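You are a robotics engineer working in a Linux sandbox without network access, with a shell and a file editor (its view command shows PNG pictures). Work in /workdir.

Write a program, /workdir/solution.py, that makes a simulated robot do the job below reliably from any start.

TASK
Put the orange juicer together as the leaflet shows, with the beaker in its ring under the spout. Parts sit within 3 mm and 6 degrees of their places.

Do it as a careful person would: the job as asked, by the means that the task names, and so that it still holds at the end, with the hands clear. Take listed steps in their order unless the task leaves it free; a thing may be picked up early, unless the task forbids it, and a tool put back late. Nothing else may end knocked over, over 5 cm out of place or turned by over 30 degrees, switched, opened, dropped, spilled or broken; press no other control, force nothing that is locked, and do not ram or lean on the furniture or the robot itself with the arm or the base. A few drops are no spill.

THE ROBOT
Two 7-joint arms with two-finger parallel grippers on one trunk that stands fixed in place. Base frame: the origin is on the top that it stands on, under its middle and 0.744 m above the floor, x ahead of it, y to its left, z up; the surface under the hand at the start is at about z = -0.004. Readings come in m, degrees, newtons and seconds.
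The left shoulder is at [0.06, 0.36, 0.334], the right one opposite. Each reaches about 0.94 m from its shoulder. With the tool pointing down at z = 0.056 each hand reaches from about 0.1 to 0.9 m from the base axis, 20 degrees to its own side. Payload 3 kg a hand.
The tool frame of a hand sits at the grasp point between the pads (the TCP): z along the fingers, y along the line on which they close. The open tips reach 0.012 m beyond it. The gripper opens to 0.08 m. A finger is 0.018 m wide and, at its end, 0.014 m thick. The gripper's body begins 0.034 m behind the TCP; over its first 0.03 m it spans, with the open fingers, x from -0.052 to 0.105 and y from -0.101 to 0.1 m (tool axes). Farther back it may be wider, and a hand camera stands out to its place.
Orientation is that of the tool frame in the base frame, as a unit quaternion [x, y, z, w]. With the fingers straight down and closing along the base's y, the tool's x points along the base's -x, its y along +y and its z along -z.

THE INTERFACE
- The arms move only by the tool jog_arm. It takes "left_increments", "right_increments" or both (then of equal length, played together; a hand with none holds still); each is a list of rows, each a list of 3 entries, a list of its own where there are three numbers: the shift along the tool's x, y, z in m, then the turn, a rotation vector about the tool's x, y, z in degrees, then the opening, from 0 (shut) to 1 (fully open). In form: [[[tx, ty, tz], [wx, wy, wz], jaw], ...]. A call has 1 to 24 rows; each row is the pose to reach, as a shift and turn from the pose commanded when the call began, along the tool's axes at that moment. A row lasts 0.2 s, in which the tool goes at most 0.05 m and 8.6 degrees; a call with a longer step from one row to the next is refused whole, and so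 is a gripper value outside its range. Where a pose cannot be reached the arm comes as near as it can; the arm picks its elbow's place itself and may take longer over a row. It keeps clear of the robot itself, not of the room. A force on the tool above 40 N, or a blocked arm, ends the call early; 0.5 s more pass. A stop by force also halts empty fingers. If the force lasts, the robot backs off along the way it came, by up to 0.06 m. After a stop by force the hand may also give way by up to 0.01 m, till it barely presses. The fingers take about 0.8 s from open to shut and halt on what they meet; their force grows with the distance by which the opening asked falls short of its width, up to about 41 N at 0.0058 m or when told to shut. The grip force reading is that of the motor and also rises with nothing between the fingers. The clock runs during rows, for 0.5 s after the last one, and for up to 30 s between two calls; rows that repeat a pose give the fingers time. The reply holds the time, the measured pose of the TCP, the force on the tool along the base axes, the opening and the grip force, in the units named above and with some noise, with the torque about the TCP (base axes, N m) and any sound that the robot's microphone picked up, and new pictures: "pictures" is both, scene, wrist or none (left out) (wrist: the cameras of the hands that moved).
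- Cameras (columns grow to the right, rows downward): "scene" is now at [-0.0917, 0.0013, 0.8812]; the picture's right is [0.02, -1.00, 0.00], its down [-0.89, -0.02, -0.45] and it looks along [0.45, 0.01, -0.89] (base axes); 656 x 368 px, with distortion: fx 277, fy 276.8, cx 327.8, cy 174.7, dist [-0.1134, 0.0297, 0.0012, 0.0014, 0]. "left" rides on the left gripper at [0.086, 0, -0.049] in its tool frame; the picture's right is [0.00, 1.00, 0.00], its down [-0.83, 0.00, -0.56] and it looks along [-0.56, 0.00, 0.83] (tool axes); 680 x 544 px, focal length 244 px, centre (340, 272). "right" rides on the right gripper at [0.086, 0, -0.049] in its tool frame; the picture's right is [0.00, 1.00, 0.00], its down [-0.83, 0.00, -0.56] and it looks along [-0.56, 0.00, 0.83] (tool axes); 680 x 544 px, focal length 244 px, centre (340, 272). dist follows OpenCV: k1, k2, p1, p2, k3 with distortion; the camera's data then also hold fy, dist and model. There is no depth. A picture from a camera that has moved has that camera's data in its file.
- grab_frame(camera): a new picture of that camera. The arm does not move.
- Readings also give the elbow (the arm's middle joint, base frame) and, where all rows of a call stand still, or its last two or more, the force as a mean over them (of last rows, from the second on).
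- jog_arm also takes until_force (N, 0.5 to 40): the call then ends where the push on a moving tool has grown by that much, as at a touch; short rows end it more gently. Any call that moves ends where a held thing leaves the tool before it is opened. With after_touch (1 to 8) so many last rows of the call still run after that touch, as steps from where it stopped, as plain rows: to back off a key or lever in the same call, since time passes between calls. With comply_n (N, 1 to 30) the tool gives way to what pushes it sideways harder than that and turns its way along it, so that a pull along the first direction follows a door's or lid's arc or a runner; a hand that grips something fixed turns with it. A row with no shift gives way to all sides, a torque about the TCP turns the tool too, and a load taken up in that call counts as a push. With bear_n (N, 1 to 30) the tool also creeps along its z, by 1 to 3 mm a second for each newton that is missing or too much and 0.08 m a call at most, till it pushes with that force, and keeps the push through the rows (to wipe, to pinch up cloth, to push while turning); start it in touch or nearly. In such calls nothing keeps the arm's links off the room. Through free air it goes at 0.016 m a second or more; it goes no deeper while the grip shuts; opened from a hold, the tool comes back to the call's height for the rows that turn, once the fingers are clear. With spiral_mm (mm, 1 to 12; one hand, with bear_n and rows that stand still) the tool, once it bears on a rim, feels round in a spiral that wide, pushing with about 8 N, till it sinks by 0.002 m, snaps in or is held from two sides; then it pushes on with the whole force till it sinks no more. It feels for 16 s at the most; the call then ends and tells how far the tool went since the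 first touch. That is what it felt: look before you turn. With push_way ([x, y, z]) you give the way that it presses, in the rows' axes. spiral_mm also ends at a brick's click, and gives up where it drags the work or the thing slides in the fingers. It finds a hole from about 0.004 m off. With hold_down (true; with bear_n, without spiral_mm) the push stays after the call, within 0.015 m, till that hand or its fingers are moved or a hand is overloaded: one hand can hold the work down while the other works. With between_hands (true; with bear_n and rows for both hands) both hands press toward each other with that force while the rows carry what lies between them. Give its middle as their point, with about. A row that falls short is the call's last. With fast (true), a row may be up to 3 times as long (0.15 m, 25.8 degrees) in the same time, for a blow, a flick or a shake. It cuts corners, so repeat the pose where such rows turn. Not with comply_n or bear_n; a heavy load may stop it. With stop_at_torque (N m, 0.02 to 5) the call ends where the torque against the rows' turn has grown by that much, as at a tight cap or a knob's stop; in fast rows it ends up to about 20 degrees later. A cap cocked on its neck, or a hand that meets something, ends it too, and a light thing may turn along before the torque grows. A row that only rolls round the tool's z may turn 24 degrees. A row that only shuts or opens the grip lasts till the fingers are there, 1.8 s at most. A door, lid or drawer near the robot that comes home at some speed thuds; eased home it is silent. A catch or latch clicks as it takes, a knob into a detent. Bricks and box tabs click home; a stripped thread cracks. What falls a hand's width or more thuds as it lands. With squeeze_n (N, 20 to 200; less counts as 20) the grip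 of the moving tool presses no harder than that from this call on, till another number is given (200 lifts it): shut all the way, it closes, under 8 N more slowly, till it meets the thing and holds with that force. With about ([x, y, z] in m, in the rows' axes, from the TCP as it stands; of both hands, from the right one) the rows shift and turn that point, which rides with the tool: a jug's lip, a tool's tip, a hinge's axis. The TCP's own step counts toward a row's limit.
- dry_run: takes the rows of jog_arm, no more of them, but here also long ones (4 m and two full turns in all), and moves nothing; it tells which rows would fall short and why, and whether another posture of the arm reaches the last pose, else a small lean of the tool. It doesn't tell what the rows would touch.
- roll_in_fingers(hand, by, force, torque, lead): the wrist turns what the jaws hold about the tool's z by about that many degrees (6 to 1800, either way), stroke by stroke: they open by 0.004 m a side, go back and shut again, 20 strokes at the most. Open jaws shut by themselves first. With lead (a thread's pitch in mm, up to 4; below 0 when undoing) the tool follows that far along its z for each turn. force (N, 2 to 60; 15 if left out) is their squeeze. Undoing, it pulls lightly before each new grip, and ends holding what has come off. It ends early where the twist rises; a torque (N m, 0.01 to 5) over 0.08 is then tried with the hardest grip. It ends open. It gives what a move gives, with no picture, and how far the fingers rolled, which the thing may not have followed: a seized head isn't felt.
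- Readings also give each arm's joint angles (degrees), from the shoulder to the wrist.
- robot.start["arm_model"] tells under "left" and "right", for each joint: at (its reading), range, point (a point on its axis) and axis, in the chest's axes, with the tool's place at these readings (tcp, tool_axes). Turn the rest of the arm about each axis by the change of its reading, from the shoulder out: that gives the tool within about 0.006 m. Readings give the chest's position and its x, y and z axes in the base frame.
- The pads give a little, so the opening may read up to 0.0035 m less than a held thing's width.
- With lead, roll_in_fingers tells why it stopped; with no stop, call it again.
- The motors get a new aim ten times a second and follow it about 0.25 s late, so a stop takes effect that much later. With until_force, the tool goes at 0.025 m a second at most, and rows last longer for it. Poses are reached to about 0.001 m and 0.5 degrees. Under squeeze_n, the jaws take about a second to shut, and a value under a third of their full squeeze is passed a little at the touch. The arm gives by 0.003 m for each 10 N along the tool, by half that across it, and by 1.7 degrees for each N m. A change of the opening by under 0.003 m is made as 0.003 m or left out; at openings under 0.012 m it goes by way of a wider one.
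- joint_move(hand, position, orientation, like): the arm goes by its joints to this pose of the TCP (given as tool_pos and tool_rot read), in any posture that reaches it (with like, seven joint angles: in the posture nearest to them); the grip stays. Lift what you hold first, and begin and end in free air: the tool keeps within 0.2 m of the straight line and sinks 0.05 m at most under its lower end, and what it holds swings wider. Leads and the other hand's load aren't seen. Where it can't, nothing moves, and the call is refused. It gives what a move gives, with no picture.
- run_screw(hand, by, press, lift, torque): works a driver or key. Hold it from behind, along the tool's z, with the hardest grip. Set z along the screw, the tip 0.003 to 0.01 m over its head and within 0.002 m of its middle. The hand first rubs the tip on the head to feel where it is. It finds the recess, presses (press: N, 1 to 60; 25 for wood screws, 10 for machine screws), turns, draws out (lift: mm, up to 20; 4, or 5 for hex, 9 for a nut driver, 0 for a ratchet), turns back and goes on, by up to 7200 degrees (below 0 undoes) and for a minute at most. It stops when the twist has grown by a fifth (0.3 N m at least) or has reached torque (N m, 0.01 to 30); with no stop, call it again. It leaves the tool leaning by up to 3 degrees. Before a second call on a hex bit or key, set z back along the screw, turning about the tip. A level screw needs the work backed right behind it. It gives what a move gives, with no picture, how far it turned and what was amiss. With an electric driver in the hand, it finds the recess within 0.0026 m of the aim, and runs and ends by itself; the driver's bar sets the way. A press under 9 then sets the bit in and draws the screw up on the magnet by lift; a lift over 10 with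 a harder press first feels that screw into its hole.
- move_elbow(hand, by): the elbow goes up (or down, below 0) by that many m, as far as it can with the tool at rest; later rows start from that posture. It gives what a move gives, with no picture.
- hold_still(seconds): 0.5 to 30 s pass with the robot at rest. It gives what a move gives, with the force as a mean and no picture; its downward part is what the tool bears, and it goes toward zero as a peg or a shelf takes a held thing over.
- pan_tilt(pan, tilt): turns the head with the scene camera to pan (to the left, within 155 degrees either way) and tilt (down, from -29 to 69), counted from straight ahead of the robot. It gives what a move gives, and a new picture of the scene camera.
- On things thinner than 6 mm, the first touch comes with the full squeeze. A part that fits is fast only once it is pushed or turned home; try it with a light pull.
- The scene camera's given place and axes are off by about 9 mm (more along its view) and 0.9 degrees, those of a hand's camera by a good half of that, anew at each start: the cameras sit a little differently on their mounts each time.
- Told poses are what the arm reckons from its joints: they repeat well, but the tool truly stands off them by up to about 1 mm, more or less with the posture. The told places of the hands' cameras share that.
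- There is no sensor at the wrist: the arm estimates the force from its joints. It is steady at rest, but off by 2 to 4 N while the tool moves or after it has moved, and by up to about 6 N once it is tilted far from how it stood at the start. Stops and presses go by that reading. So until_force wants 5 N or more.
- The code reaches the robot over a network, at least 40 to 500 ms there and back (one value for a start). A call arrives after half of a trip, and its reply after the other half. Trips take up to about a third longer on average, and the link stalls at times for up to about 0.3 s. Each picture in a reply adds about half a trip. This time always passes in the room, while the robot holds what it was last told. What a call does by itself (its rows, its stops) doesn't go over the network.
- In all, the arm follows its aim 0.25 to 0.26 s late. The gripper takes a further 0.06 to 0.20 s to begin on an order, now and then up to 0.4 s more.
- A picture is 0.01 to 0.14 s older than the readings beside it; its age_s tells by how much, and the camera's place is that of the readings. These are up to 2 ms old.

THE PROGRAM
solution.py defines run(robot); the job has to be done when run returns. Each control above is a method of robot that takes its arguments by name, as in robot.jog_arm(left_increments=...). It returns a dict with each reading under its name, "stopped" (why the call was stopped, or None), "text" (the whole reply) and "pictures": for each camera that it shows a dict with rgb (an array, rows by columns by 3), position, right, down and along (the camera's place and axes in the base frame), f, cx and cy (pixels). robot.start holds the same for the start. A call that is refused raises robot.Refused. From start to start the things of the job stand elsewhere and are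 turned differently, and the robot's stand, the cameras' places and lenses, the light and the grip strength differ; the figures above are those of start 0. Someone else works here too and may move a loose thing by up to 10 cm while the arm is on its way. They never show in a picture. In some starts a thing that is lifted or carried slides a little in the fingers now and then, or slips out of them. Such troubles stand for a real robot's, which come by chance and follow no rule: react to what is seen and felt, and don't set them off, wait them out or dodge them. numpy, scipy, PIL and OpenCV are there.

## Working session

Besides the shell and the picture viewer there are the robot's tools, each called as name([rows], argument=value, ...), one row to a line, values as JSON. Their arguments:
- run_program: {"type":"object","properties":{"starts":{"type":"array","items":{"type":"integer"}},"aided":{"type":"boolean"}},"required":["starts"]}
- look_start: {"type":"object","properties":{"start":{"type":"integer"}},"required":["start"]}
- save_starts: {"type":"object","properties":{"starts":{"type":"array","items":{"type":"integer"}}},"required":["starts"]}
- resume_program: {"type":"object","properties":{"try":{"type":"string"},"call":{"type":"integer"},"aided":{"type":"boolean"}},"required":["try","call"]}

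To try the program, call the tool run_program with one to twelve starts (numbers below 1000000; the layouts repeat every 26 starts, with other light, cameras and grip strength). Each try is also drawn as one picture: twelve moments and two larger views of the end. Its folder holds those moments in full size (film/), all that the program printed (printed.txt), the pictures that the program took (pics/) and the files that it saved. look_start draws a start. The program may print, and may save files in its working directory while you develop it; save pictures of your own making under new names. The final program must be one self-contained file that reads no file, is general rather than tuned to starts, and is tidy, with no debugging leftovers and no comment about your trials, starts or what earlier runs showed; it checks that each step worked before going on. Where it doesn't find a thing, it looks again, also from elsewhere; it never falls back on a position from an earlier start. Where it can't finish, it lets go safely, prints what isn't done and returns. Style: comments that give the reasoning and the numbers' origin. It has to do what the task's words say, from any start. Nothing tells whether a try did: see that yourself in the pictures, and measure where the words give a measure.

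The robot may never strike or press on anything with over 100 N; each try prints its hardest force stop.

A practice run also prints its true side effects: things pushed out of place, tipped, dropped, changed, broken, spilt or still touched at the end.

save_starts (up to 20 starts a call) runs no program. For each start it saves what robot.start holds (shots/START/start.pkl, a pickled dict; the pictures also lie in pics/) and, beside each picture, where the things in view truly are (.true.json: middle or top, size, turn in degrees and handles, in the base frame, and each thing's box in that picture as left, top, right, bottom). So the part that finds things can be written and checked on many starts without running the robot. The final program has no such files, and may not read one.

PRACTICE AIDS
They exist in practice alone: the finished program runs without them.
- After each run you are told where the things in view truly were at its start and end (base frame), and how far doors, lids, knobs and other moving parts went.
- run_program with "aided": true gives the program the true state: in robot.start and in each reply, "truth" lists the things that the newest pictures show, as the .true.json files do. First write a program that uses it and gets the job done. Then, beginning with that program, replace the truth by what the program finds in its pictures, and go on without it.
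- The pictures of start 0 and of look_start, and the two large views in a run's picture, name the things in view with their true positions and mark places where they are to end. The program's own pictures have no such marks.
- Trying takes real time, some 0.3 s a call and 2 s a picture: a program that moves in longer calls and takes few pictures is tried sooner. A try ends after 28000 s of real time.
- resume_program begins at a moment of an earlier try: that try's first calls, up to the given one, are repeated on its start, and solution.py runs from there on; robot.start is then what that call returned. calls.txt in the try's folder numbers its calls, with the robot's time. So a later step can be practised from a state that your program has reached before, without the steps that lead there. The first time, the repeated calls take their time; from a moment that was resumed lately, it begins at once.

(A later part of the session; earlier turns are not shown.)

```bash
cd /workdir/dev && ls -la . src && cat src/10_geometry.py src/20_kinematics.py
```

```text
.:
total 77160
drwxr-xr-x 3 agent agent     4096 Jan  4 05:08 .
drwxr-xr-x 7 agent agent     4096 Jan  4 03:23 ..
-rw-r--r-- 1 agent agent      825 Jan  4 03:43 c22.pkl
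-rw-r--r-- 1 agent agent      471 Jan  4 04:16 crop.py
-rw-r--r-- 1 agent agent     1718 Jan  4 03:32 kin.py
-rw-r--r-- 1 agent agent 78814433 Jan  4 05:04 log13.pkl
-rw-r--r-- 1 agent agent     3320 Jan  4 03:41 meas.py
-rw-r--r-- 1 agent agent      508 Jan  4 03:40 mont.py
-rw-r--r-- 1 agent agent     3451 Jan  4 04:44 p1.py
-rw-r--r-- 1 agent agent     5071 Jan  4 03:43 pfit.py
drwxr-xr-x 2 agent agent     4096 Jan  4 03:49 src
-rw-r--r-- 1 agent agent      602 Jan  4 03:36 t1.py
-rw-r--r-- 1 agent agent      264 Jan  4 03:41 t2.py
-rw-r--r-- 1 agent agent      287 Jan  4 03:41 t3.py
-rw-r--r-- 1 agent agent     1789 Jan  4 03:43 t4.py
-rw-r--r-- 1 agent agent      729 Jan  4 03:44 t5.py
-rw-r--r-- 1 agent agent     1009 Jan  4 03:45 t6.py
-rw-r--r-- 1 agent agent     1210 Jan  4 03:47 t7.py
-rw-r--r-- 1 agent agent      556 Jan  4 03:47 t8.py
-rw-r--r-- 1 agent agent     2340 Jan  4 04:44 t9.py
-rw-r--r-- 1 agent agent    42280 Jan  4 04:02 truths.pkl
-rw-r--r-- 1 agent agent      498 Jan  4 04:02 truths.py
-rw-r--r-- 1 agent agent     1126 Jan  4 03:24 x1.py
-rw-r--r-- 1 agent agent     1834 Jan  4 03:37 x2.py
-rw-r--r-- 1 agent agent     5232 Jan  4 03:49 x3.py
-rw-r--r-- 1 agent agent     1262 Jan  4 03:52 x4.py
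-rw-r--r-- 1 agent agent     3591 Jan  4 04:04 x5.py
-rw-r--r-- 1 agent agent     5247 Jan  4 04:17 x6.py
-rw-r--r-- 1 agent agent     5530 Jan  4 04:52 x6b.py
-rw-r--r-- 1 agent agent      828 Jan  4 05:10 x7.py
-rw-r--r-- 1 agent agent     3424 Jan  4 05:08 xaid.py
-rw-r--r-- 1 agent agent     2135 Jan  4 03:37 xgo.py
-rw-r--r-- 1 agent agent     2317 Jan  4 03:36 xkin.py
-rw-r--r-- 1 agent agent     2304 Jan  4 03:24 xlib.py

src:
total 40
drwxr-xr-x 2 agent agent  4096 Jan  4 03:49 .
drwxr-xr-x 3 agent agent  4096 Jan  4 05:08 ..
-rw-r--r-- 1 agent agent  2101 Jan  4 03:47 10_geometry.py
-rw-r--r-- 1 agent agent  5450 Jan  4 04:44 20_kinematics.py
-rw-r--r-- 1 agent agent 12596 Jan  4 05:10 30_collision.py
-rw-r--r-- 1 agent agent  3215 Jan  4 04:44 40_arm.py
from dataclasses import dataclass, field

import cv2
import numpy as np
from scipy.sparse.csgraph import dijkstra
from scipy.spatial.transform import Rotation


class Trouble(Exception):
    """A step did not work; the message says what was seen or felt."""


# ---------------------------------------------------------------------------
# Poses: 4 x 4 matrices, lengths in metres, angles in degrees
# ---------------------------------------------------------------------------
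X, Y, Z = 0, 1, 2
UP = np.array([0.0, 0.0, 1.0])
FINGERS_DOWN = np.diag([-1.0, 1.0, -1.0])


def rot(axis, degrees):
    """Rotation matrices about a coordinate axis, for one angle or an array."""
    angle = np.radians(np.asarray(degrees, float))
    i, j = (axis + 1) % 3, (axis + 2) % 3
    matrix = np.zeros(angle.shape + (3, 3))
    matrix[..., axis, axis] = 1
    matrix[..., i, i] = matrix[..., j, j] = np.cos(angle)
    matrix[..., j, i] = np.sin(angle)
    matrix[..., i, j] = -np.sin(angle)
    return matrix


def pose(position=(0, 0, 0), axes=np.eye(3)):
    matrix = np.eye(4)
    matrix[:3, :3], matrix[:3, 3] = axes, position
    return matrix


def upright(x, y, z, yaw=0.0):
    return pose((x, y, z), rot(Z, yaw))


def shifted(frame, step):
    """The frame moved by a step given in base axes."""
    return pose(frame[:3, 3] + step, frame[:3, :3])


def raised(frame, height):
    return shifted(frame, height * UP)


def inverse(frame):
    return pose(-frame[:3, 3] @ frame[:3, :3], frame[:3, :3].T)


def placed(frame, points):
    return np.asarray(points) @ frame[:3, :3].T + frame[:3, 3]


def yaw_of(frame):
    return np.degrees(np.arctan2(frame[1, 0] - frame[0, 1], frame[0, 0] + frame[1, 1]))


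def tilt_of(frame):
    return np.degrees(np.arccos(np.clip(frame[2, 2], -1, 1)))


def wrapped(angle, period=360.0):
    return (angle + period / 2) % period - period / 2


def apart(a, b):
    """Distance between two frames as seen from above."""
    return np.linalg.norm(a[:2, 3] - b[:2, 3])


def unit(vectors):
    return vectors / (np.linalg.norm(vectors, axis=-1, keepdims=True) + 1e-12)


# ---------------------------------------------------------------------------
# Arm kinematics. Link lengths, signs and ranges are those of the robot's
# arm_model with all joints turned to zero.
# ---------------------------------------------------------------------------
SIDES = ("left", "right")
SHOULDER = {"left": np.array([0.06, 0.36, 0.334]), "right": np.array([0.06, -0.36, 0.334])}
JOINT_SIGNS = {"left": np.array([-1.0, 1, -1, 1, -1, 1, -1]), "right": np.ones(7)}
JOINT_RANGE = np.array([[-164.0, 164], [-99, 99], [-164, 164], [6, 170],
                        [-164, 164], [-33, 179], [-209, 119]])  # the elbow folds shut at 170
SHOULDER_TO_ELBOW = np.array([0.0825, 0, 0.316])
ELBOW_TO_WRIST = np.array([-0.0825, 0, 0.384])
WRIST_TO_TCP = np.array([-0.088, 0, 0.207])
LAST_JOINT_SAMPLES = np.arange(-205.0, 116.0, 5.0)


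def link_frames(side, joints):
    """(origin, axes) of shoulder, upper arm, forearm, wrist and tool, for postures (..., 7)."""
    q = np.asarray(joints, float) * JOINT_SIGNS[side]
    leaning = rot(Z, q[..., 0]) @ rot(Y, q[..., 1])
    upper = leaning @ rot(Z, q[..., 2])
    elbow = SHOULDER[side] + upper @ SHOULDER_TO_ELBOW
    bent = upper @ rot(Y, q[..., 3])
    wrist = elbow + bent @ ELBOW_TO_WRIST
    forearm = bent @ rot(Z, q[..., 4])
    last = forearm @ rot(Y, q[..., 5])
    tool = wrist + last @ WRIST_TO_TCP, last @ rot(Z, q[..., 6])
    return (SHOULDER[side], leaning), (elbow, upper), (wrist, forearm), (wrist, last), tool


def tool_pose(side, joints):
    return pose(*link_frames(side, joints)[-1])


def postures(side, tool):
    """All postures that reach a tool pose, in closed form; NaN where there is none.

    The last joint's angle is the free parameter. It fixes the wrist's place, whose distance
    from the shoulder gives the elbow's bend. Wrist and shoulder each have two solutions.
    """
    signs = JOINT_SIGNS[side]
    q7 = LAST_JOINT_SAMPLES * signs[6]
    last = tool[:3, :3] @ rot(Z, -q7)
    reach = SHOULDER[side] - tool[:3, 3] + last @ WRIST_TO_TCP
    a, b = np.linalg.norm(SHOULDER_TO_ELBOW), np.linalg.norm(ELBOW_TO_WRIST)
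    straight = np.arcsin(SHOULDER_TO_ELBOW[0] / a) - np.arcsin(ELBOW_TO_WRIST[0] / b)
    found = []
    with np.errstate(invalid="ignore"):
        q4 = np.degrees(straight + np.arccos(((reach ** 2).sum(1) - a * a - b * b) / (2 * a * b)))
        in_forearm = -(rot(Y, -q4) @ SHOULDER_TO_ELBOW + ELBOW_TO_WRIST)
        in_last = np.einsum("nji,nj->ni", last, reach)
        spread = np.arccos(in_forearm[:, Z] / np.hypot(in_last[:, X], in_last[:, Z]))
        for wrist_way in (1, -1):
            q6 = np.degrees(np.arctan2(-in_last[:, X], in_last[:, Z]) + wrist_way * spread)
            turned = np.einsum("nij,nj->ni", rot(Y, q6), in_last)
            q5 = np.degrees(np.arctan2(0, in_forearm[:, X]) - np.arctan2(turned[:, Y], turned[:, X]))
            upper = last @ rot(Y, -q6) @ rot(Z, -q5) @ rot(Y, -q4)
            for way in (1, -1):
                q1 = np.degrees(np.arctan2(way * upper[:, 1, 2], way * upper[:, 0, 2]))
                q2 = way * np.degrees(np.arccos(np.clip(upper[:, 2, 2], -1, 1)))
                q3 = np.degrees(np.arctan2(way * upper[:, 2, 1], -way * upper[:, 2, 0]))
                found.append(np.stack([q1, q2, q3, q4, q5, q6, q7], 1) * signs)
    middle = JOINT_RANGE.mean(1)
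    return wrapped(np.concatenate(found) - middle) + middle


def joint_room(joints):
    """Degrees left to the nearest joint limit; negative beyond it or without a solution."""
    room = np.minimum(joints - JOINT_RANGE[:, 0], JOINT_RANGE[:, 1] - joints).min(-1)
    return np.nan_to_num(room, nan=-1.0)


def reaching(side, tool, room=2.0):
    joints = postures(side, tool)
    return joints[joint_room(joints) > room]


def awkwardness(side, joints):
    """Low for a posture with the elbow up, an untwisted arm and room in every joint."""
    elbow_height = link_frames(side, joints)[1][0][..., Z]
    twist = np.abs(joints[..., [0, 2, 4]]) @ [0.004, 0.008, 0.006]
    return twist + 8 * np.maximum(0.58 - elbow_height, 0) + 0.15 * np.maximum(14 - joint_room(joints), 0)


def follow(side, joints, tools):
    """Postures (len(tools), n, 7) that the least joint motion passes on a way through tool poses.

    This is close to what the arm does by itself in a jog; like the arm, it spares a joint
    that nears its limit. A posture that loses the way turns to NaN.
    """
    nudges = np.vstack([np.zeros(7), 0.01 * np.eye(7)])
    passed = []
    for tool in tools:
        for _ in range(5):
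            tcp, axes = link_frames(side, joints[:, None] + nudges)[-1]
            turn = np.cross(axes, tool[:3, :3], axisa=-2, axisb=-2).sum(-2) / 2
            miss = np.concatenate([tool[:3, 3] - tcp, 0.3 * turn], -1)
            slope = (miss[:, :1] - miss[:, 1:]) / 0.01
            ease = np.ones(joints.shape + (1,))
            for _ in range(2):
                damped = np.swapaxes(slope, 1, 2) @ (ease * slope) + 1e-9 * np.eye(6)
                step = (ease * slope @ np.linalg.solve(damped, miss[:, 0, :, None]))[..., 0]
                room = np.where(step > 0, JOINT_RANGE[:, 1] - joints, joints - JOINT_RANGE[:, 0])
                ease = np.clip((room - 4) / 10, 0.1, 1)[..., None] ** 2
            joints = joints + step / np.maximum(np.abs(step).max(1, keepdims=True) / 12, 1)
        passed.append(np.where(np.linalg.norm(miss[:, :1], axis=2) < 0.001, joints, np.nan))
    return np.array(passed)
```

```bash
cd /workdir/dev && cat src/30_collision.py src/40_arm.py
```

```text
# ---------------------------------------------------------------------------
# Clearances. The moving arm is a set of balls, whatever stands still a set of prisms.
# The robot's sizes come from its data sheet and from calibrated pictures of it.
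# ---------------------------------------------------------------------------
def prism(frame, half_x, half_y, radius, bottom, top, padding=0.0):
    """A rectangle with a border of radius around it, drawn out along the frame's z, then padded."""
    return frame @ pose((0, 0, (bottom + top) / 2)), (half_x, half_y, (top - bottom) / 2, radius, padding)


def rod(start, end, radius):
    start, end = np.asarray(start, float), np.asarray(end, float)
    axes = Rotation.align_vectors([end - start], [UP])[0].as_matrix()
    return prism(pose(start, axes), 0, 0, radius, 0, np.linalg.norm(end - start))


def gaps(prisms, points):
    """Signed distances (..., prisms) from points (..., 3) to the prisms."""
    frames, sizes = (np.array(column, np.float32) for column in zip(*prisms))
    flat = points.reshape(-1, 3).astype(np.float32)
    over = [np.abs(flat @ frames[:, :3, k].T - (frames[:, :3, k] * frames[:, :3, 3]).sum(1)) - sizes[:, k]
            for k in (X, Y, Z)]
    aside = np.sqrt(np.maximum(over[X], 0) ** 2 + np.maximum(over[Y], 0) ** 2) - sizes[:, 3]
    outside = np.sqrt(np.maximum(aside, 0) ** 2 + np.maximum(over[Z], 0) ** 2)
    inside = np.minimum(np.maximum(aside, over[Z]), 0)
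    return (outside + inside - sizes[:, 4]).reshape(points.shape[:-1] + (-1,))


def balls(xs, ys, zs, radius):
    return np.array([(x, y, z, radius) for x in xs for y in ys for z in zs], float)


LINK_BALLS = [  # in the order of link_frames
    np.vstack([balls([0], [-0.08, -0.03, 0.03, 0.08], [0], 0.058), balls([0], [-0.035], [-0.06], 0.06),
               balls([0], [0.035], [0.06], 0.06), balls([0], [0], [0.12, 0.17], 0.06)]),
    np.vstack([balls([-0.0825], [0], [-0.1], 0.06), balls([-0.045], [0.025], [-0.045], 0.058),
               balls([0], [-0.06, 0, 0.06], [0], 0.056)]),
    np.vstack([balls([0], [0], [-0.33, -0.28, -0.22], 0.06), balls([0], [0.045], [-0.175], 0.046),
               balls([0], [0.085], [-0.125, -0.07], 0.036), balls([0], [-0.005, 0.04, 0.082], [0], 0.052)]),
    balls([-0.088], [0], [-0.04, 0.015, 0.07], 0.05),
    np.vstack([balls([-0.055, 0.055], [0], [-0.122], 0.03), balls([0], [-0.06, 0.06], [-0.122], 0.03)])]
LINK_RADII = np.vstack(LINK_BALLS)[:, 3]
SHOULDER_BALLS = slice(0, 8)
BEYOND_ELBOW_BALLS = slice(16, None)
HAND_BALLS = np.vstack([
    balls([-0.02, 0.02], np.linspace(-0.095, 0.095, 9), [-0.04], 0.006),  # underside of the body
    balls([0], np.linspace(-0.075, 0.075, 5), [-0.075], 0.03),
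    balls([-0.046], [-0.012, 0.012], [-0.052], 0.007),  # the box on its back
    balls([0.094], [-0.008, 0.008], [-0.05], 0.016),  # the camera
    balls([0.05, 0.072], [0], [-0.064], 0.012)])  # its stalk
TRUNK = [rod((-0.007, 0, 0.1), (-0.19, 0, 0.95), 0.025),  # the head's pole
         prism(upright(-0.015, 0, 0), 0.075, 0.025, 0.01, 0, 0.107),  # its clamp
         prism(upright(0, 0, 0), 0, 0, 0.055, 0, 0.06)]
for _shoulder in SHOULDER.values():
    _foot = upright(*_shoulder[:2], 0)
    TRUNK += [prism(_foot, 0, 0, 0.07, 0, 0.3),
              prism(_foot @ pose((-0.04, 0, 0)), 0.04, 0, 0.082, 0, 0.135),
              prism(_foot @ pose((-0.065, 0, 0)), 0.06, 0.07, 0.03, 0, 0.03)]


def hand_balls(opening, load=None):
    """Balls round hand, fingers and what they hold, in the tool frame."""
    pad = opening / 2 + 0.007
    fingers = [balls([-0.003, 0.003], [-pad, pad], [0.005, -0.006], 0.007),
               balls([0], [-pad - 0.008, pad + 0.008], [-0.022], 0.011)]
    return np.vstack([HAND_BALLS] + fingers + ([] if load is None else [load]))


def ball_centres(origin, axes, cover):
    return origin[..., None, :] + cover[:, :3] @ np.swapaxes(axes, -1, -2)


def ball_clearance(prisms, origin, axes, cover):
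    """Clearances (..., prisms) of a set of balls from each prism."""
    return (gaps(prisms, ball_centres(origin, axes, cover)) - cover[:, 3:]).min(-2)


def link_centres(side, joints):
    return np.concatenate([ball_centres(*frame, cover)
                           for frame, cover in zip(link_frames(side, joints), LINK_BALLS)], -2)


def arm_clearance(side, joints, prisms, hand):
    """Clearance of the links from the prisms, and of links and hand from their own shoulder."""
    centres = link_centres(side, joints)
    from_prisms = gaps(prisms, centres[:, SHOULDER_BALLS.stop:]).min(2) - LINK_RADII[SHOULDER_BALLS.stop:]
    far = np.hstack([centres[:, BEYOND_ELBOW_BALLS], ball_centres(*link_frames(side, joints)[-1], hand)])
    radii = np.concatenate([LINK_RADII[BEYOND_ELBOW_BALLS], hand[:, 3]])[:, None] + LINK_RADII[SHOULDER_BALLS]
    from_shoulder = np.linalg.norm(far[:, :, None] - centres[:, None, SHOULDER_BALLS], axis=3) - radii
    return np.minimum(from_prisms.min(1), from_shoulder.min((1, 2)))


def arm_prisms(side, joints):
    """An arm that stands still, as an obstacle for the other, with 0.015 m to spare."""
    links = [prism(pose(centre), 0, 0, 0, 0, 0, radius + 0.015)
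             for centre, radius in zip(link_centres(side, joints), LINK_RADII)]
    return links + [prism(tool_pose(side, joints) @ pose((0.026, 0, 0)), 0.08, 0.1, 0, -0.11, 0.012, 0.015)]


class Router:
    """Finds straight joint moves that lead from one posture to another through free air.

    The arm keeps a margin from everything, and the hand stays above a floor height. An end
    that breaks these rules may be left or reached on a slope that leads out of the breach.
    """
    MARGIN = 0.03
    WEIGHTS = np.array([1, 1.5, 1, 1, 0.7, 0.7, 0.4])  # how far each joint swings the arm

    def __init__(self, side, start, goal, prisms, hand, floor, max_tilt, rng):
        self.side, self.prisms, self.hand, self.floor, self.rng = side, prisms, hand, floor, rng
        self.ends = np.array([start, goal])
        self.end_places, self.end_gaps, self.end_lows, end_tilts = self.measure(self.ends)
        self.max_tilt = max(max_tilt, end_tilts.max() + 10)
        self.room = min(joint_room(self.ends).min() - 0.1, 7)

    def measure(self, joints):
        tcp, axes = link_frames(self.side, joints)[-1]
        centres = ball_centres(tcp, axes, self.hand)
        gap = np.minimum((gaps(self.prisms, centres).min(-1) - self.hand[:, 3]).min(-1),
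                         arm_clearance(self.side, joints, self.prisms, self.hand))
        lowest = (centres[..., Z] - self.hand[:, 3]).min(-1)
        return tcp, gap, lowest, np.degrees(np.arccos(np.clip(-axes[:, 2, 2], -1, 1)))

    def allowed(self, joints):
        tcp, gap, lowest, tilt = self.measure(joints)
        away = np.linalg.norm(tcp[:, None] - self.end_places, axis=2)
        # Past these angles the elbow swings out behind, and the hand folds back on the forearm.
        return ((gap >= np.minimum((self.end_gaps - 0.002 + 0.15 * away).min(1), self.MARGIN))
                & (lowest >= np.minimum((self.end_lows - 0.015 + 0.3 * away).min(1), self.floor))
                & (tilt <= self.max_tilt) & (joint_room(joints) >= self.room)
                & (joints[:, 1] > min(-45, self.ends[:, 1].min() - 5)) & (joints[:, 5] < 125))

    def line(self, a, b):
        return np.linspace(a, b, 3 + int(self.length(a, b) / 2.5))

    def length(self, a, b):
        return np.linalg.norm((a - b) * self.WEIGHTS, axis=-1)

    def clear(self, a, b):
        return self.allowed(self.line(a, b)).all()

    def grow(self, tree, target, reach):
        """Extend a tree of ways toward a posture; returns the new way, or None if it is stuck."""
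        way = tree[self.length(np.array([way[-1] for way in tree]), target).argmin()]
        share = min(reach / (self.length(way[-1], target) + 1e-9), 1)
        line = self.line(way[-1], way[-1] + share * (target - way[-1]))
        free = np.cumprod(self.allowed(line)).sum()
        if free < min(len(line), 6):
            return None
        tree.append(way + [line[-1 if free == len(line) else free - 3]])
        return tree[-1]

    def search(self):
        """RRT-connect: trees from both ends grow toward random postures and toward each other."""
        start, goal = self.ends
        trees = [[start]], [[goal]]
        for turn in range(1200):
            own = turn % 2
            if turn < 8:
                above = reaching(self.side, raised(tool_pose(self.side, self.ends[own]), 0.05 * (1 + turn // 2)))
                target = above[self.length(above, self.ends[own]).argmin()] if len(above) else self.ends[own]
            else:
                target = (start + self.rng.uniform(-0.1, 1.1, 7) * (goal - start)
                          + self.rng.normal(size=7) * 25 * self.rng.uniform(0.3, 1.5 + turn / 400)
                          + self.rng.uniform() * np.array([0, -25, 0, -25, 0, 30, 0]))
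            way = self.grow(trees[own], target, 70)
            back = way and self.grow(trees[1 - own], way[-1], np.inf)
            if back and self.length(back[-1], way[-1]) < 1e-6:
                return (way + back[-2::-1])[::1 - 2 * own]
        return None

    def tighten(self, way):
        """Drop the corners that can be cut, and pull the others in."""
        for _ in range(12):
            k = 1
            while k < len(way) - 1:
                if self.clear(way[k - 1], way[k + 1]):
                    del way[k]
                    continue
                aim = way[k - 1] + self.rng.uniform() * (way[k + 1] - way[k - 1])
                moved = way[k] + self.rng.uniform(0, 0.8, 7) * (aim - way[k])
                if self.clear(way[k - 1], moved) and self.clear(moved, way[k + 1]):
                    way[k] = moved
                k += 1
        return way

    def split(self, a, b):
        """joint_move refuses to sink 0.05 m or stray 0.2 m from the straight line; stay well within."""
        tcp = link_frames(self.side, self.line(a, b))[-1][0]
        stray = np.linalg.norm(tcp - np.linspace(tcp[0], tcp[-1], len(tcp)), axis=1).max()
        if stray < 0.12 and tcp[:, Z].min() > min(tcp[0, Z], tcp[-1, Z]) - 0.03:
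            return [b]
        return self.split(a, (a + b) / 2) + self.split((a + b) / 2, b)

    def route(self):
        """The postures to hop to, or None."""
        way = list(self.ends) if self.clear(*self.ends) else self.search()
        if way is None:
            return None
        way = self.tighten(way)
        return [hop for a, b in zip(way, way[1:]) for hop in self.split(a, b)]


@dataclass
class Approach:
    """A jog that is clear from its first tool pose to its last, and the posture to begin it in."""
    tools: list
    joints: np.ndarray
    cost: float


def in_steps(tools, step):
    """Tool poses at most a step apart along straight moves between the given ones."""
    fine = [tools[0]]
    for a, b in zip(tools, tools[1:]):
        count = 1 + int(np.linalg.norm(b[:3, 3] - a[:3, 3]) / step)
        fine += [pose(a[:3, 3] + (b - a)[:3, 3] * (k + 1) / count, b[:3, :3]) for k in range(count)]
    return fine


def find_approaches(side, ways, prisms, hand, now, count=1):
    """The best few of the offered ways, each a (tool poses, cost) pair, that an arm can go."""
    offers = []
    for tools, cost in ways:
        fine = np.array(in_steps(tools, 0.02))
        gap = ball_clearance(prisms, fine[:, :3, 3], fine[:, :3, :3], hand).min(0)
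        joints = reaching(side, tools[-1]) if gap.min() > 0.003 else []
        if len(joints):
            costs = (cost + 40 * np.maximum(0.025 - gap, 0).sum() + awkwardness(side, joints)
                     + 0.001 * np.abs(joints - now).sum(1))
            order = np.argsort(costs)
            tried = np.concatenate([order[:4], order[4::max(len(order) // 8, 1)]])
            offers.append((costs.min(), fine, tools, joints[tried], costs[tried]))
    found = []
    for least, fine, tools, joints, costs in sorted(offers, key=lambda offer: offer[0]):
        if len(found) >= count and found[count - 1].cost < least:
            break
        passed = follow(side, joints, fine[::-1])
        gap = arm_clearance(side, passed.reshape(-1, 7), prisms, hand).reshape(len(fine), -1).min(0)
        room = joint_room(passed).min(0)
        costs = costs + 0.15 * np.maximum(12 - room, 0) + 40 * np.maximum(0.025 - gap, 0)
        costs[~((room > 1.5) & (gap > 0.008))] = np.inf
        if np.isfinite(costs.min()):
            found.append(Approach(tools, passed[-1, costs.argmin()], costs.min()))
            found.sort(key=lambda approach: approach.cost)
    return found[:count]


# ---------------------------------------------------------------------------
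# The robot's controls
# ---------------------------------------------------------------------------
FULL_OPENING = 0.08


class Link:
    """Makes the calls and keeps the newest of every reading."""

    def __init__(self, robot):
        self.robot = robot
        self.readings = dict(robot.start)

    def call(self, control, **arguments):
        reply = getattr(self.robot, control)(**arguments)
        self.readings.update(reply)
        return reply


class Arm:
    def __init__(self, link, side):
        self.link, self.side = link, side
        self.jaw = min(self.width / FULL_OPENING, 1.0)

    def reading(self, name):
        return np.array(self.link.readings[f"{self.side}_{name}"], float)

    @property
    def joints(self):
        return self.reading("joint angles")

    @property
    def tool(self):
        return pose(self.reading("tool_pos"), Rotation.from_quat(self.reading("tool_rot")).as_matrix())

    @property
    def width(self):
        return float(self.reading("grip_width"))

    def rows(self, targets, step):
        """Rows through the target poses; 8 degrees keeps within a row's limit."""
        here = inverse(self.tool)
        rows, before = [], np.zeros(6)
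        for target in targets:
            move = here @ target
            after = np.concatenate([move[:3, 3], Rotation.from_matrix(move[:3, :3]).as_rotvec(degrees=True)])
            count = 1 + int(max(np.linalg.norm((after - before)[:3]) / step,
                                np.linalg.norm((after - before)[3:]) / 8))
            rows += [[row[:3].tolist(), row[3:].tolist(), self.jaw]
                     for row in np.linspace(before, after, count + 1)[1:]]
            before = after
        return rows

    def jog(self, rows, **options):
        return self.link.call("jog_arm", **{f"{self.side}_increments": rows}, **options)

    def slide(self, target, step=0.02, **options):
        """Go straight to a pose and settle there; returns why the call was stopped, if it was."""
        for _ in range(5):
            rows = self.rows([target], step)
            stopped = self.jog((rows + rows[-1:])[:24], **options)["stopped"]
            if stopped or len(rows) < 24:
                break
        return stopped

    def can_slide(self, targets):
        reply = self.link.call("dry_run", **{f"{self.side}_increments": self.rows(targets, 0.03)[:24]})
        return "fall short" not in reply["text"]

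    def set_jaws(self, opening, **options):
        self.jaw = float(np.clip(opening / FULL_OPENING, 0, 1))
        return self.jog([[[0, 0, 0], [0, 0, 0], self.jaw]] * 2, **options)

    def hop(self, joints):
        """One joint move; False if the robot refuses it or is stopped on the way."""
        tool = tool_pose(self.side, joints)
        try:
            reply = self.link.call("joint_move", hand=self.side, position=tool[:3, 3].tolist(),
                                   orientation=Rotation.from_matrix(tool[:3, :3]).as_quat().tolist(),
                                   like=joints.tolist())
        except self.link.robot.Refused:
            return False
        return not reply["stopped"]
```

```bash
cd /workdir/dev && cat xaid.py x6b.py x7.py meas.py crop.py mont.py
```

```text
import pickle
np.set_printoptions(precision=4,suppress=True,linewidth=200)
def dn(yaw,pitch=0): return rot(Z,yaw)@FINGERS_DOWN@rot(Y,pitch)
def viewpose(target,yaw,pitch,dist):
    R=dn(yaw,pitch); return pose(np.array(target)-R@np.array([-0.5623,0,0.8269])*dist-R@[0.086,0,-0.049],R)
PARK=np.array([-130.,-5,0,120,0,65,0])
PP={'juice beaker':(0.029,0.075,0.070,0.076,0.0105,0.06),'drive spindle':(0.007,0.07,0.055,0.04,0.100,0.055),'juicer bowl':(0.069,0.045,0.036,0.03,0.100,0.085),'pulp strainer':(0.063,0.008,0.018,0.055,0.122,0.075),'lemon cone':(0.027,0.043,0.016,0.06,0.138,0.06),'orange cone':(0.029,0.054,0.023,0.075,0.141,0.07),'dust cover':(0.069,0.088,0.083,0.05,0.145,0.075)}
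class Aid:
    def __init__(s,robot):
        s.link=Link(robot); s.A={k:Arm(s.link,k) for k in SIDES}; s.rng=np.random.default_rng(0); s.truth={}; s.log=[]; s.upd(); s.done=[]
    def upd(s):
        for t in s.link.readings.get('truth',[]): s.truth[t['name']]=t
    def F(s,n):
        t=s.truth[n]; return upright(*t['centre'][:2],t['foot_top_z'][0],t['yaw'])@pose((0,{'juicer base':0.04,'juicer bowl':0.0155}.get(n,0),0))
    def look(s,cam,tag):
        s.link.call('hold_still',seconds=0.5)
        p=dict(s.link.call('grab_frame',camera=cam)['pictures'][cam]); s.upd(); p.update(tag=tag,cam=cam,**{k:v for k,v in s.link.readings.items() if k not in('pictures','text')}); s.log.append(p)
        pickle.dump(s.log,open('log.pkl','wb')) if len(s.log)%10==0 else 0
    def other(s,a): return s.A['left' if a.side=='right' else 'right']
    def prisms(s,a,skip=None):
        b=s.F('juicer base'); tz=b[2,3]; ob=s.other(a)
        o=TRUNK+arm_prisms(ob.side,ob.joints)+[prism(upright(0,0,0),2,2,0,-0.1,tz-0.004),prism(upright(1.2,0,0),0.5,2,0,0,1)]
        o+=[prism(b,0,0,0.066,0,0.1),prism(b,0,0,0.014,0,0.116),prism(b@pose((0,-0.068,0)),0.016,0.012,0,0,0.112),prism(b@pose((0,-0.1,0)),0,0.01,0.04,0,0.015)]
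        o+=[prism(s.F('leaflet')@pose((0,-0.0963,0.005),rot(X,-30)),.21,.003,0,0,.3)]
        if 'spindle holder' in s.truth: o+=[prism(s.F('spindle holder'),.03,.03,0,0,.024)]
        o+=[prism(s.F(n),0,0,PP[n][0],0,PP[n][1]) for n in PP if n!=skip and n in s.truth and not(n=='juicer bowl' and n in s.done and skip)]
        return o
    def travel(s,a,q,load=None,skip=None,tilt=60):
        for _ in range(3):
            path=Router(a.side,a.joints,q,s.prisms(a,skip),hand_balls(a.width,load),0.13,tilt,s.rng).route()
            if path is None: print('no path',a.side,a.joints,q.round()); continue
            for h in path:
                q0=a.joints
                if not a.hop(h): print('refused',a.side,q0,h.round()); break
                pass
            else: return True
            if np.abs(h-q).max()<1e-6: return False
        return False
    def goto(s,a,tools,load=None,skip=None):
        for ap in find_approaches(a.side,[([t],0) for t in tools],s.prisms(a,skip),hand_balls(a.width,load),a.joints,3):
            if s.travel(a,ap.joints,load,skip): return True
        print('goto failed',a.side); return False
    def rep(s,a,tag,ref):
        t=s.link.readings['text']; print('  ',tag,'d',((a.tool-ref)[:3,3]*1000).round(1),'yaw',round(yaw_of(a.tool@inverse(ref)),1),'F',a.reading('force'),a.reading('wrist_torque'),'w',a.width,'|',(s.link.readings.get('stopped') or '')[30:75],'|',[l[:70] for l in t.split('\n') if not l.startswith(('left','right','chest','head','time','truth','stop'))][:3])
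TR=[{'name': 'juicer base', 'centre': [0.509, -0.035, 0.052], 'size': [0.132, 0.212, 0.116], 'yaw': -101.0, 'tilt': 0, 'foot_top_z': [-0.006, 0.11], 'box': [159, 0, 291, 190]}, {'name': 'pulp strainer', 'centre': [0.229, -0.305, 0.002], 'size': [0.126, 0.126, 0.016], 'yaw': -162.0, 'tilt': 0, 'foot_top_z': [-0.006, 0.01]}, {'name': 'lemon cone', 'centre': [0.386, 0.139, 0.016], 'size': [0.054, 0.054, 0.043], 'yaw': -20.0, 'tilt': 0, 'foot_top_z': [-0.006, 0.037]}, {'name': 'orange cone', 'centre': [0.118, -0.058, 0.021], 'size': [0.058, 0.058, 0.054], 'yaw': -60.0, 'tilt': 0, 'foot_top_z': [-0.006, 0.048]}, {'name': 'dust cover', 'centre': [0.593, -0.247, 0.038], 'size': [0.138, 0.138, 0.088], 'yaw': 140.0, 'tilt': 0, 'foot_top_z': [-0.006, 0.082], 'box': [46, 110, 164, 208]}, {'name': 'leaflet', 'centre': [0.564, 0.322, 0.127], 'size': [0.42, 0.193, 0.265], 'yaw': -90.0, 'tilt': 0, 'foot_top_z': [-0.006, 0.26], 'box': [348, 56, 680, 277]}, {'name': 'spindle holder', 'centre': [0.246, 0.141, 0.006], 'size': [0.06, 0.06, 0.024], 'yaw': -125.0, 'tilt': 0, 'foot_top_z': [-0.001, 0.069]}]
def run(robot):
    robot.start.update(robot.hold_still(seconds=0.5)); s=Aid(robot); A=s.A
    s.truth.update({t['name']:t for t in TR}); s.look('scene','s0')
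    for a in A.values(): s.travel(a,PARK)
    s.look('scene','scene')
    s.done=['juice beaker','drive spindle','juicer bowl','pulp strainer']
    for n,(r,h,gz,w,seat,lift) in PP.items():
        if n in s.done: continue
        def goal():
            return s.F('juicer base')@pose((0,-0.1089*(n=='juice beaker'),seat))
        best=(99,)
        if n=='juicer bowl': Gs=[[upright(0,0,0,a)@pose((0,0.067,gz),dn(f))] for a in range(-135,136,15) for f in (0,180)]
        else: Gs=[[upright(0,0,0,90)@pose((0,0,gz),dn(y)) for y in range(0,360,60 if n in('drive spindle','lemon cone') else 15)]]
        for a in A.values():
            for G in Gs:
                p=find_approaches(a.side,[([raised(s.F(n)@g,0.07),s.F(n)@g],0) for g in G],s.prisms(a,n),hand_balls(w),PARK)
                q=find_approaches(a.side,[([raised(goal()@g,lift),goal()@g],0) for g in G],s.prisms(a,n),hand_balls(w),PARK)
                if p and q and p[0].cost+q[0].cost<best[0]: best=(p[0].cost+q[0].cost,a,G,p[0])
        if len(best)==1: print('cannot',n); break
        _,a,G,p=best; b=s.other(a); print(n,a.side,p.joints.round())
        for k in range(3):
            a.set_jaws(w); f0=s.F(n)
            if k: p=find_approaches(a.side,[([raised(s.F(n)@g,0.07),s.F(n)@g],0) for g in G],s.prisms(a,n),hand_balls(w),a.joints)[0]
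            if not s.travel(a,p.joints): return
            s.look(a.side,n+' hover'); a.slide(raised(p.tools[1],0.04)); s.look(a.side,n+' low')
            if apart(f0,s.F(n))>0.002: print('moved'); continue
            a.slide(p.tools[1],until_force=10); s.look(a.side,n+' open')
            a.set_jaws(0,squeeze_n=40); w0=a.width; a.slide(p.tools[0]); s.look(a.side,n+' held'); s.rep(a,f'up {w0}',p.tools[0]); print([l for l in s.link.readings['text'].split('\n') if 'truth' not in l][-3:])
            if a.width>0.002: break
        load=balls([0],[0],[gz-0.01],0.012+r*0.6); sg=1 if a.side=='left' else -1
        if n=='juicer bowl': load=np.array([[*placed(inverse(G[0]),[0,0,0.03]),0.06]])
        if n in('pulp strainer','dust cover','drive spindle'):
            ctr=np.array([0.40,0.0,0.36])
            if s.goto(a,[pose(ctr+[0,0,gz],dn(y)) for y in (0,)],load,n):
                d=0.11+r
                for pt in (-50,-100):
                    if s.goto(b,[viewpose(ctr+[0,0,0.02],y*sg,pt,dd) for y in (70,50,90,110) for dd in (d,d+0.03,d+0.06)],None,n): s.look(b.side,n+f' {pt}')
                s.travel(b,PARK,None,n)
        for k in range(3):
            g0=goal(); q=find_approaches(a.side,[([raised(g0@g,lift),g0@g],0) for g in G],s.prisms(a,n),hand_balls(w),a.joints)[0]
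            s.travel(a,q.joints,load,n); s.look(a.side,n+' over')
            if apart(goal(),g0)<0.002: break
            print('moved')
        T=q.tools[1]; up=lift-0.015; a.slide(raised(T,up)); s.look(a.side,n+' near')
        if apart(goal(),g0)>0.002: print('moved late'); break
        big={'juice beaker':0.004,'drive spindle':0.002,'juicer bowl':0.003,'pulp strainer':0.003,'lemon cone':0.002,'orange cone':0.004,'dust cover':0.003}[n]
        tests=[(k*big*c,k*big*d,0) for k in (0.6,1.2) for c,d in((1,0),(-1,0),(0,1),(0,-1))]
        if n in('drive spindle','lemon cone'): tests+=[(0,0,y) for y in (5,-10,15,30)]
        if n=='juicer bowl': tests+=[(0,0,y) for y in (3,-3,6,-6)]
        for dx,dy,yaw in tests+[(0,0,0)]:
            M=upright(g0[0,3]+dx,g0[1,3]+dy,0,yaw)@upright(-g0[0,3],-g0[1,3],0)@T
            a.slide(raised(M,up)); a.slide(raised(M,-0.02),step=0.01,until_force=7); s.rep(a,f'touch {dx*1000:.1f} {dy*1000:.1f} {yaw}',T)
            if dx or dy or yaw: a.slide(raised(a.tool,0.012)); a.slide(raised(M,up))
        s.look(a.side,n+' touch')
        if n in('drive spindle','lemon cone'):
            a.jog([[[0,0,0],[0,0,y],0] for y in np.linspace(2,25,12)],stop_at_torque=0.4); s.rep(a,'twist',T); s.look(a.side,n+' twisted')
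        a.jog([[[0,0,0],[0,0,0],0]]*12,bear_n=12); s.rep(a,'press',T)
        a.set_jaws(w); a.slide(raised(a.tool,0.04)); s.look(a.side,n+' left'); print('   ',s.truth[n],s.truth['juicer base']['centre'],s.truth['juicer base']['yaw'],s.truth['juicer base']['foot_top_z'])
        s.done.append(n); s.travel(a,PARK,None,n); s.look('scene',n+' scene')
        pickle.dump(s.log,open('log.pkl','wb'))
PARK=np.array([-130.,-8,0,132,0,56,0])
def run(robot):
    s=Aid(robot); A=s.A
    def prisms(a,skip=None):
        ob=s.other(a); return TRUNK+arm_prisms(ob.side,ob.joints)+[prism(upright(0,0,0),2,2,0,-0.1,0.2),prism(upright(1.06,0,0),0.5,2,0,0,1),prism(upright(0.7,0.3,0),0.2,0.5,0,0,0.28),prism(upright(0,1.5,0),2,0.5,0,0,1),prism(upright(0,-1.5,0),2,0.5,0,0,1)]
    s.prisms=prisms
    for a in A.values(): print(a.hop(np.array([a.joints[0],-28,0,146,0,62,a.joints[6]])),s.travel(a,PARK),end=' ')
    s.link.call('pan_tilt',pan=0,tilt=62); s.look('scene','scene')
    for a in A.values():
        sg=1 if a.side=='left' else -1
        for yaw in (90,0,-90,180):
            if s.goto(a,[pose((0.37,0.13*sg,0.31),dn(yaw*sg,10))]): s.look(a.side,'survey')
        s.travel(a,PARK)
    pickle.dump(s.log,open('log.pkl','wb'))
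import numpy as np, cv2, pickle
from scipy.spatial.transform import Rotation as Rot
from scipy.optimize import least_squares
np.set_printoptions(precision=2,suppress=True,linewidth=200)
def Rz(d): return Rot.from_euler('z',d,degrees=True).as_matrix()
def cam(p,corr=None):
    R=np.array([p['right'],p['down'],p['along']]).T; u,_,v=np.linalg.svd(R); R=u@v; c=np.array(p['position'])
    if corr is not None: c=c+R@corr[:3]/1000; R=R@Rot.from_rotvec(corr[3:6],degrees=True).as_matrix()
    return c,R
OFF=0.5
def proj(p,P,corr=None):
    c,R=cam(p,corr); X=(P-c)@R; x=X[...,:2]/X[...,2:]
    f=p['f']*(1+(corr[6]/100 if corr is not None and len(corr)>6 else 0))
    if 'dist' in p:
        k=p['dist']; r2=(x*x).sum(-1,keepdims=True); a,b=x[...,:1],x[...,1:]
        x=x*(1+k[0]*r2+k[1]*r2*r2)+np.concatenate([2*k[2]*a*b+k[3]*(r2+2*a*a),k[2]*(r2+2*b*b)+2*k[3]*a*b],-1)
    if corr is not None and len(corr)>7: x=x*(1+corr[7]/100*(x*x).sum(-1,keepdims=True))
    return x*f+[p['cx']-OFF,p['cy']-OFF]
def rect(p,o,ex,ey,half=(0.1,0.1),mm=0.4,corr=None,gamma=0.7):
    a=np.arange(-half[0],half[0],mm/1000); b=np.arange(half[1],-half[1],-mm/1000)
    P=np.array(o)+a[None,:,None]*np.array(ex)+b[:,None,None]*np.array(ey); u=proj(p,P,corr).astype(np.float32)
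    im=cv2.remap(p['rgb'][...,::-1].copy(),u[...,0],u[...,1],cv2.INTER_CUBIC); im=((im/255.)**gamma*255).astype(np.uint8)
    for k in range(-30,31):
        x=int(round((k*0.01+half[0])*1000/mm)); y=int(round((half[1]-k*0.01)*1000/mm))
        for l in range(-30,31):
            y=int(round((half[1]-l*0.01)*1000/mm))
            if 0<=x<im.shape[1] and 0<=y<im.shape[0]: cv2.circle(im,(x,y),2 if k%5==0 and l%5==0 else 0,(0,255,255) if k and l else (255,255,0),-1)
    return im
def show(ims,n=3,fn='/tmp/m.png'):
    ims=list(ims)
    while len(ims)%n: ims.append(ims[0]*0)
    cv2.imwrite(fn,np.vstack([np.hstack(ims[i:i+n]) for i in range(0,len(ims),n)]))
def sift_cal(pics,verbose=True,npar=6):
    s=cv2.SIFT_create(3000,contrastThreshold=0.015); F=[]
    for p in pics:
        m=np.full((544,680),255,np.uint8); m[500:]=0; m[345:,:260]=0; m[345:,420:]=0
        F.append(s.detectAndCompute(cv2.cvtColor(p['rgb'],cv2.COLOR_RGB2GRAY),m))
    M=[]
    for i in range(len(pics)):
        for j in range(i):
            ms=[a for a,b in cv2.BFMatcher().knnMatch(F[i][1],F[j][1],k=2) if a.distance<0.7*b.distance]
            if ms: M.append((i,j,np.array([F[i][0][a.queryIdx].pt for a in ms])-0.25,np.array([F[j][0][a.trainIdx].pt for a in ms])-0.25))
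    def ray(p,u,x):
        c,R=cam(p,x); f=p['f']*(1+(x[6]/100 if len(x)>6 else 0)); d=(u-[p['cx']-OFF,p['cy']-OFF])/f
        if len(x)>7: d=d*(1-x[7]/100*(d*d).sum(1,keepdims=True))
        d=np.c_[d,np.ones(len(u))]@R.T; return c,d/np.linalg.norm(d,axis=1)[:,None]
    def res(x):
        r=[]
        for i,j,a,b in M:
            c,d=ray(pics[i],a,x); e,g=ray(pics[j],b,x); t=(e-c)/np.linalg.norm(e-c)
            n1=np.cross(t,d); n2=np.cross(t,g); r.append(244*(n1*g).sum(1)/np.sqrt((n1*n1).sum(1)+(n2*n2).sum(1)))
        return np.concatenate(r)
    x=np.zeros(npar)
    for fs in (4,2,1,0.4): o=least_squares(res,x,loss='cauchy',f_scale=fs); x=o.x
    r=res(x)
    if verbose: print(len(r),(np.abs(r)<1).sum(),np.median(np.abs(r)),x,np.sqrt(np.diag(np.linalg.inv(o.jac.T@o.jac)))*0.3)
    return x
import sys
from meas import *
L=pickle.load(open(sys.argv[1],'rb')); ims=[]
for a in sys.argv[3:]:
    v=[int(x) for x in a.split(',')]+[340,272,110][len(a.split(','))-1:]
    i,cx,cy,h=v; M=np.array([[200/h,0,200-200/h*cx],[0,200/h,200-200/h*cy]])
    im=cv2.warpAffine(L[i]['rgb'][...,::-1].copy(),M,(400,400),flags=cv2.INTER_CUBIC); im=((im/255.)**0.7*255).astype(np.uint8); cv2.putText(im,str(i),(5,20),0,0.6,(0,255,255),1); ims.append(im)
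show(ims,int(sys.argv[2]))
import pickle,cv2,numpy as np,sys
L=pickle.load(open(sys.argv[1],'rb')); ix=[int(a) for a in sys.argv[2:]]
ims=[]
for i in ix:
    im=L[i]['rgb'][...,::-1]
    if im.shape[0]!=544: im=cv2.copyMakeBorder(im,0,544-im.shape[0],0,680-im.shape[1],0)
    im=np.ascontiguousarray(((im/255.)**0.7*255).astype(np.uint8)); cv2.putText(im,str(i),(5,20),0,0.7,(0,255,255),2); ims.append(im)
while len(ims)%3: ims.append(ims[0]*0)
cv2.imwrite('/tmp/m.png',np.vstack([np.hstack(ims[i:i+3]) for i in range(0,len(ims),3)]))
```

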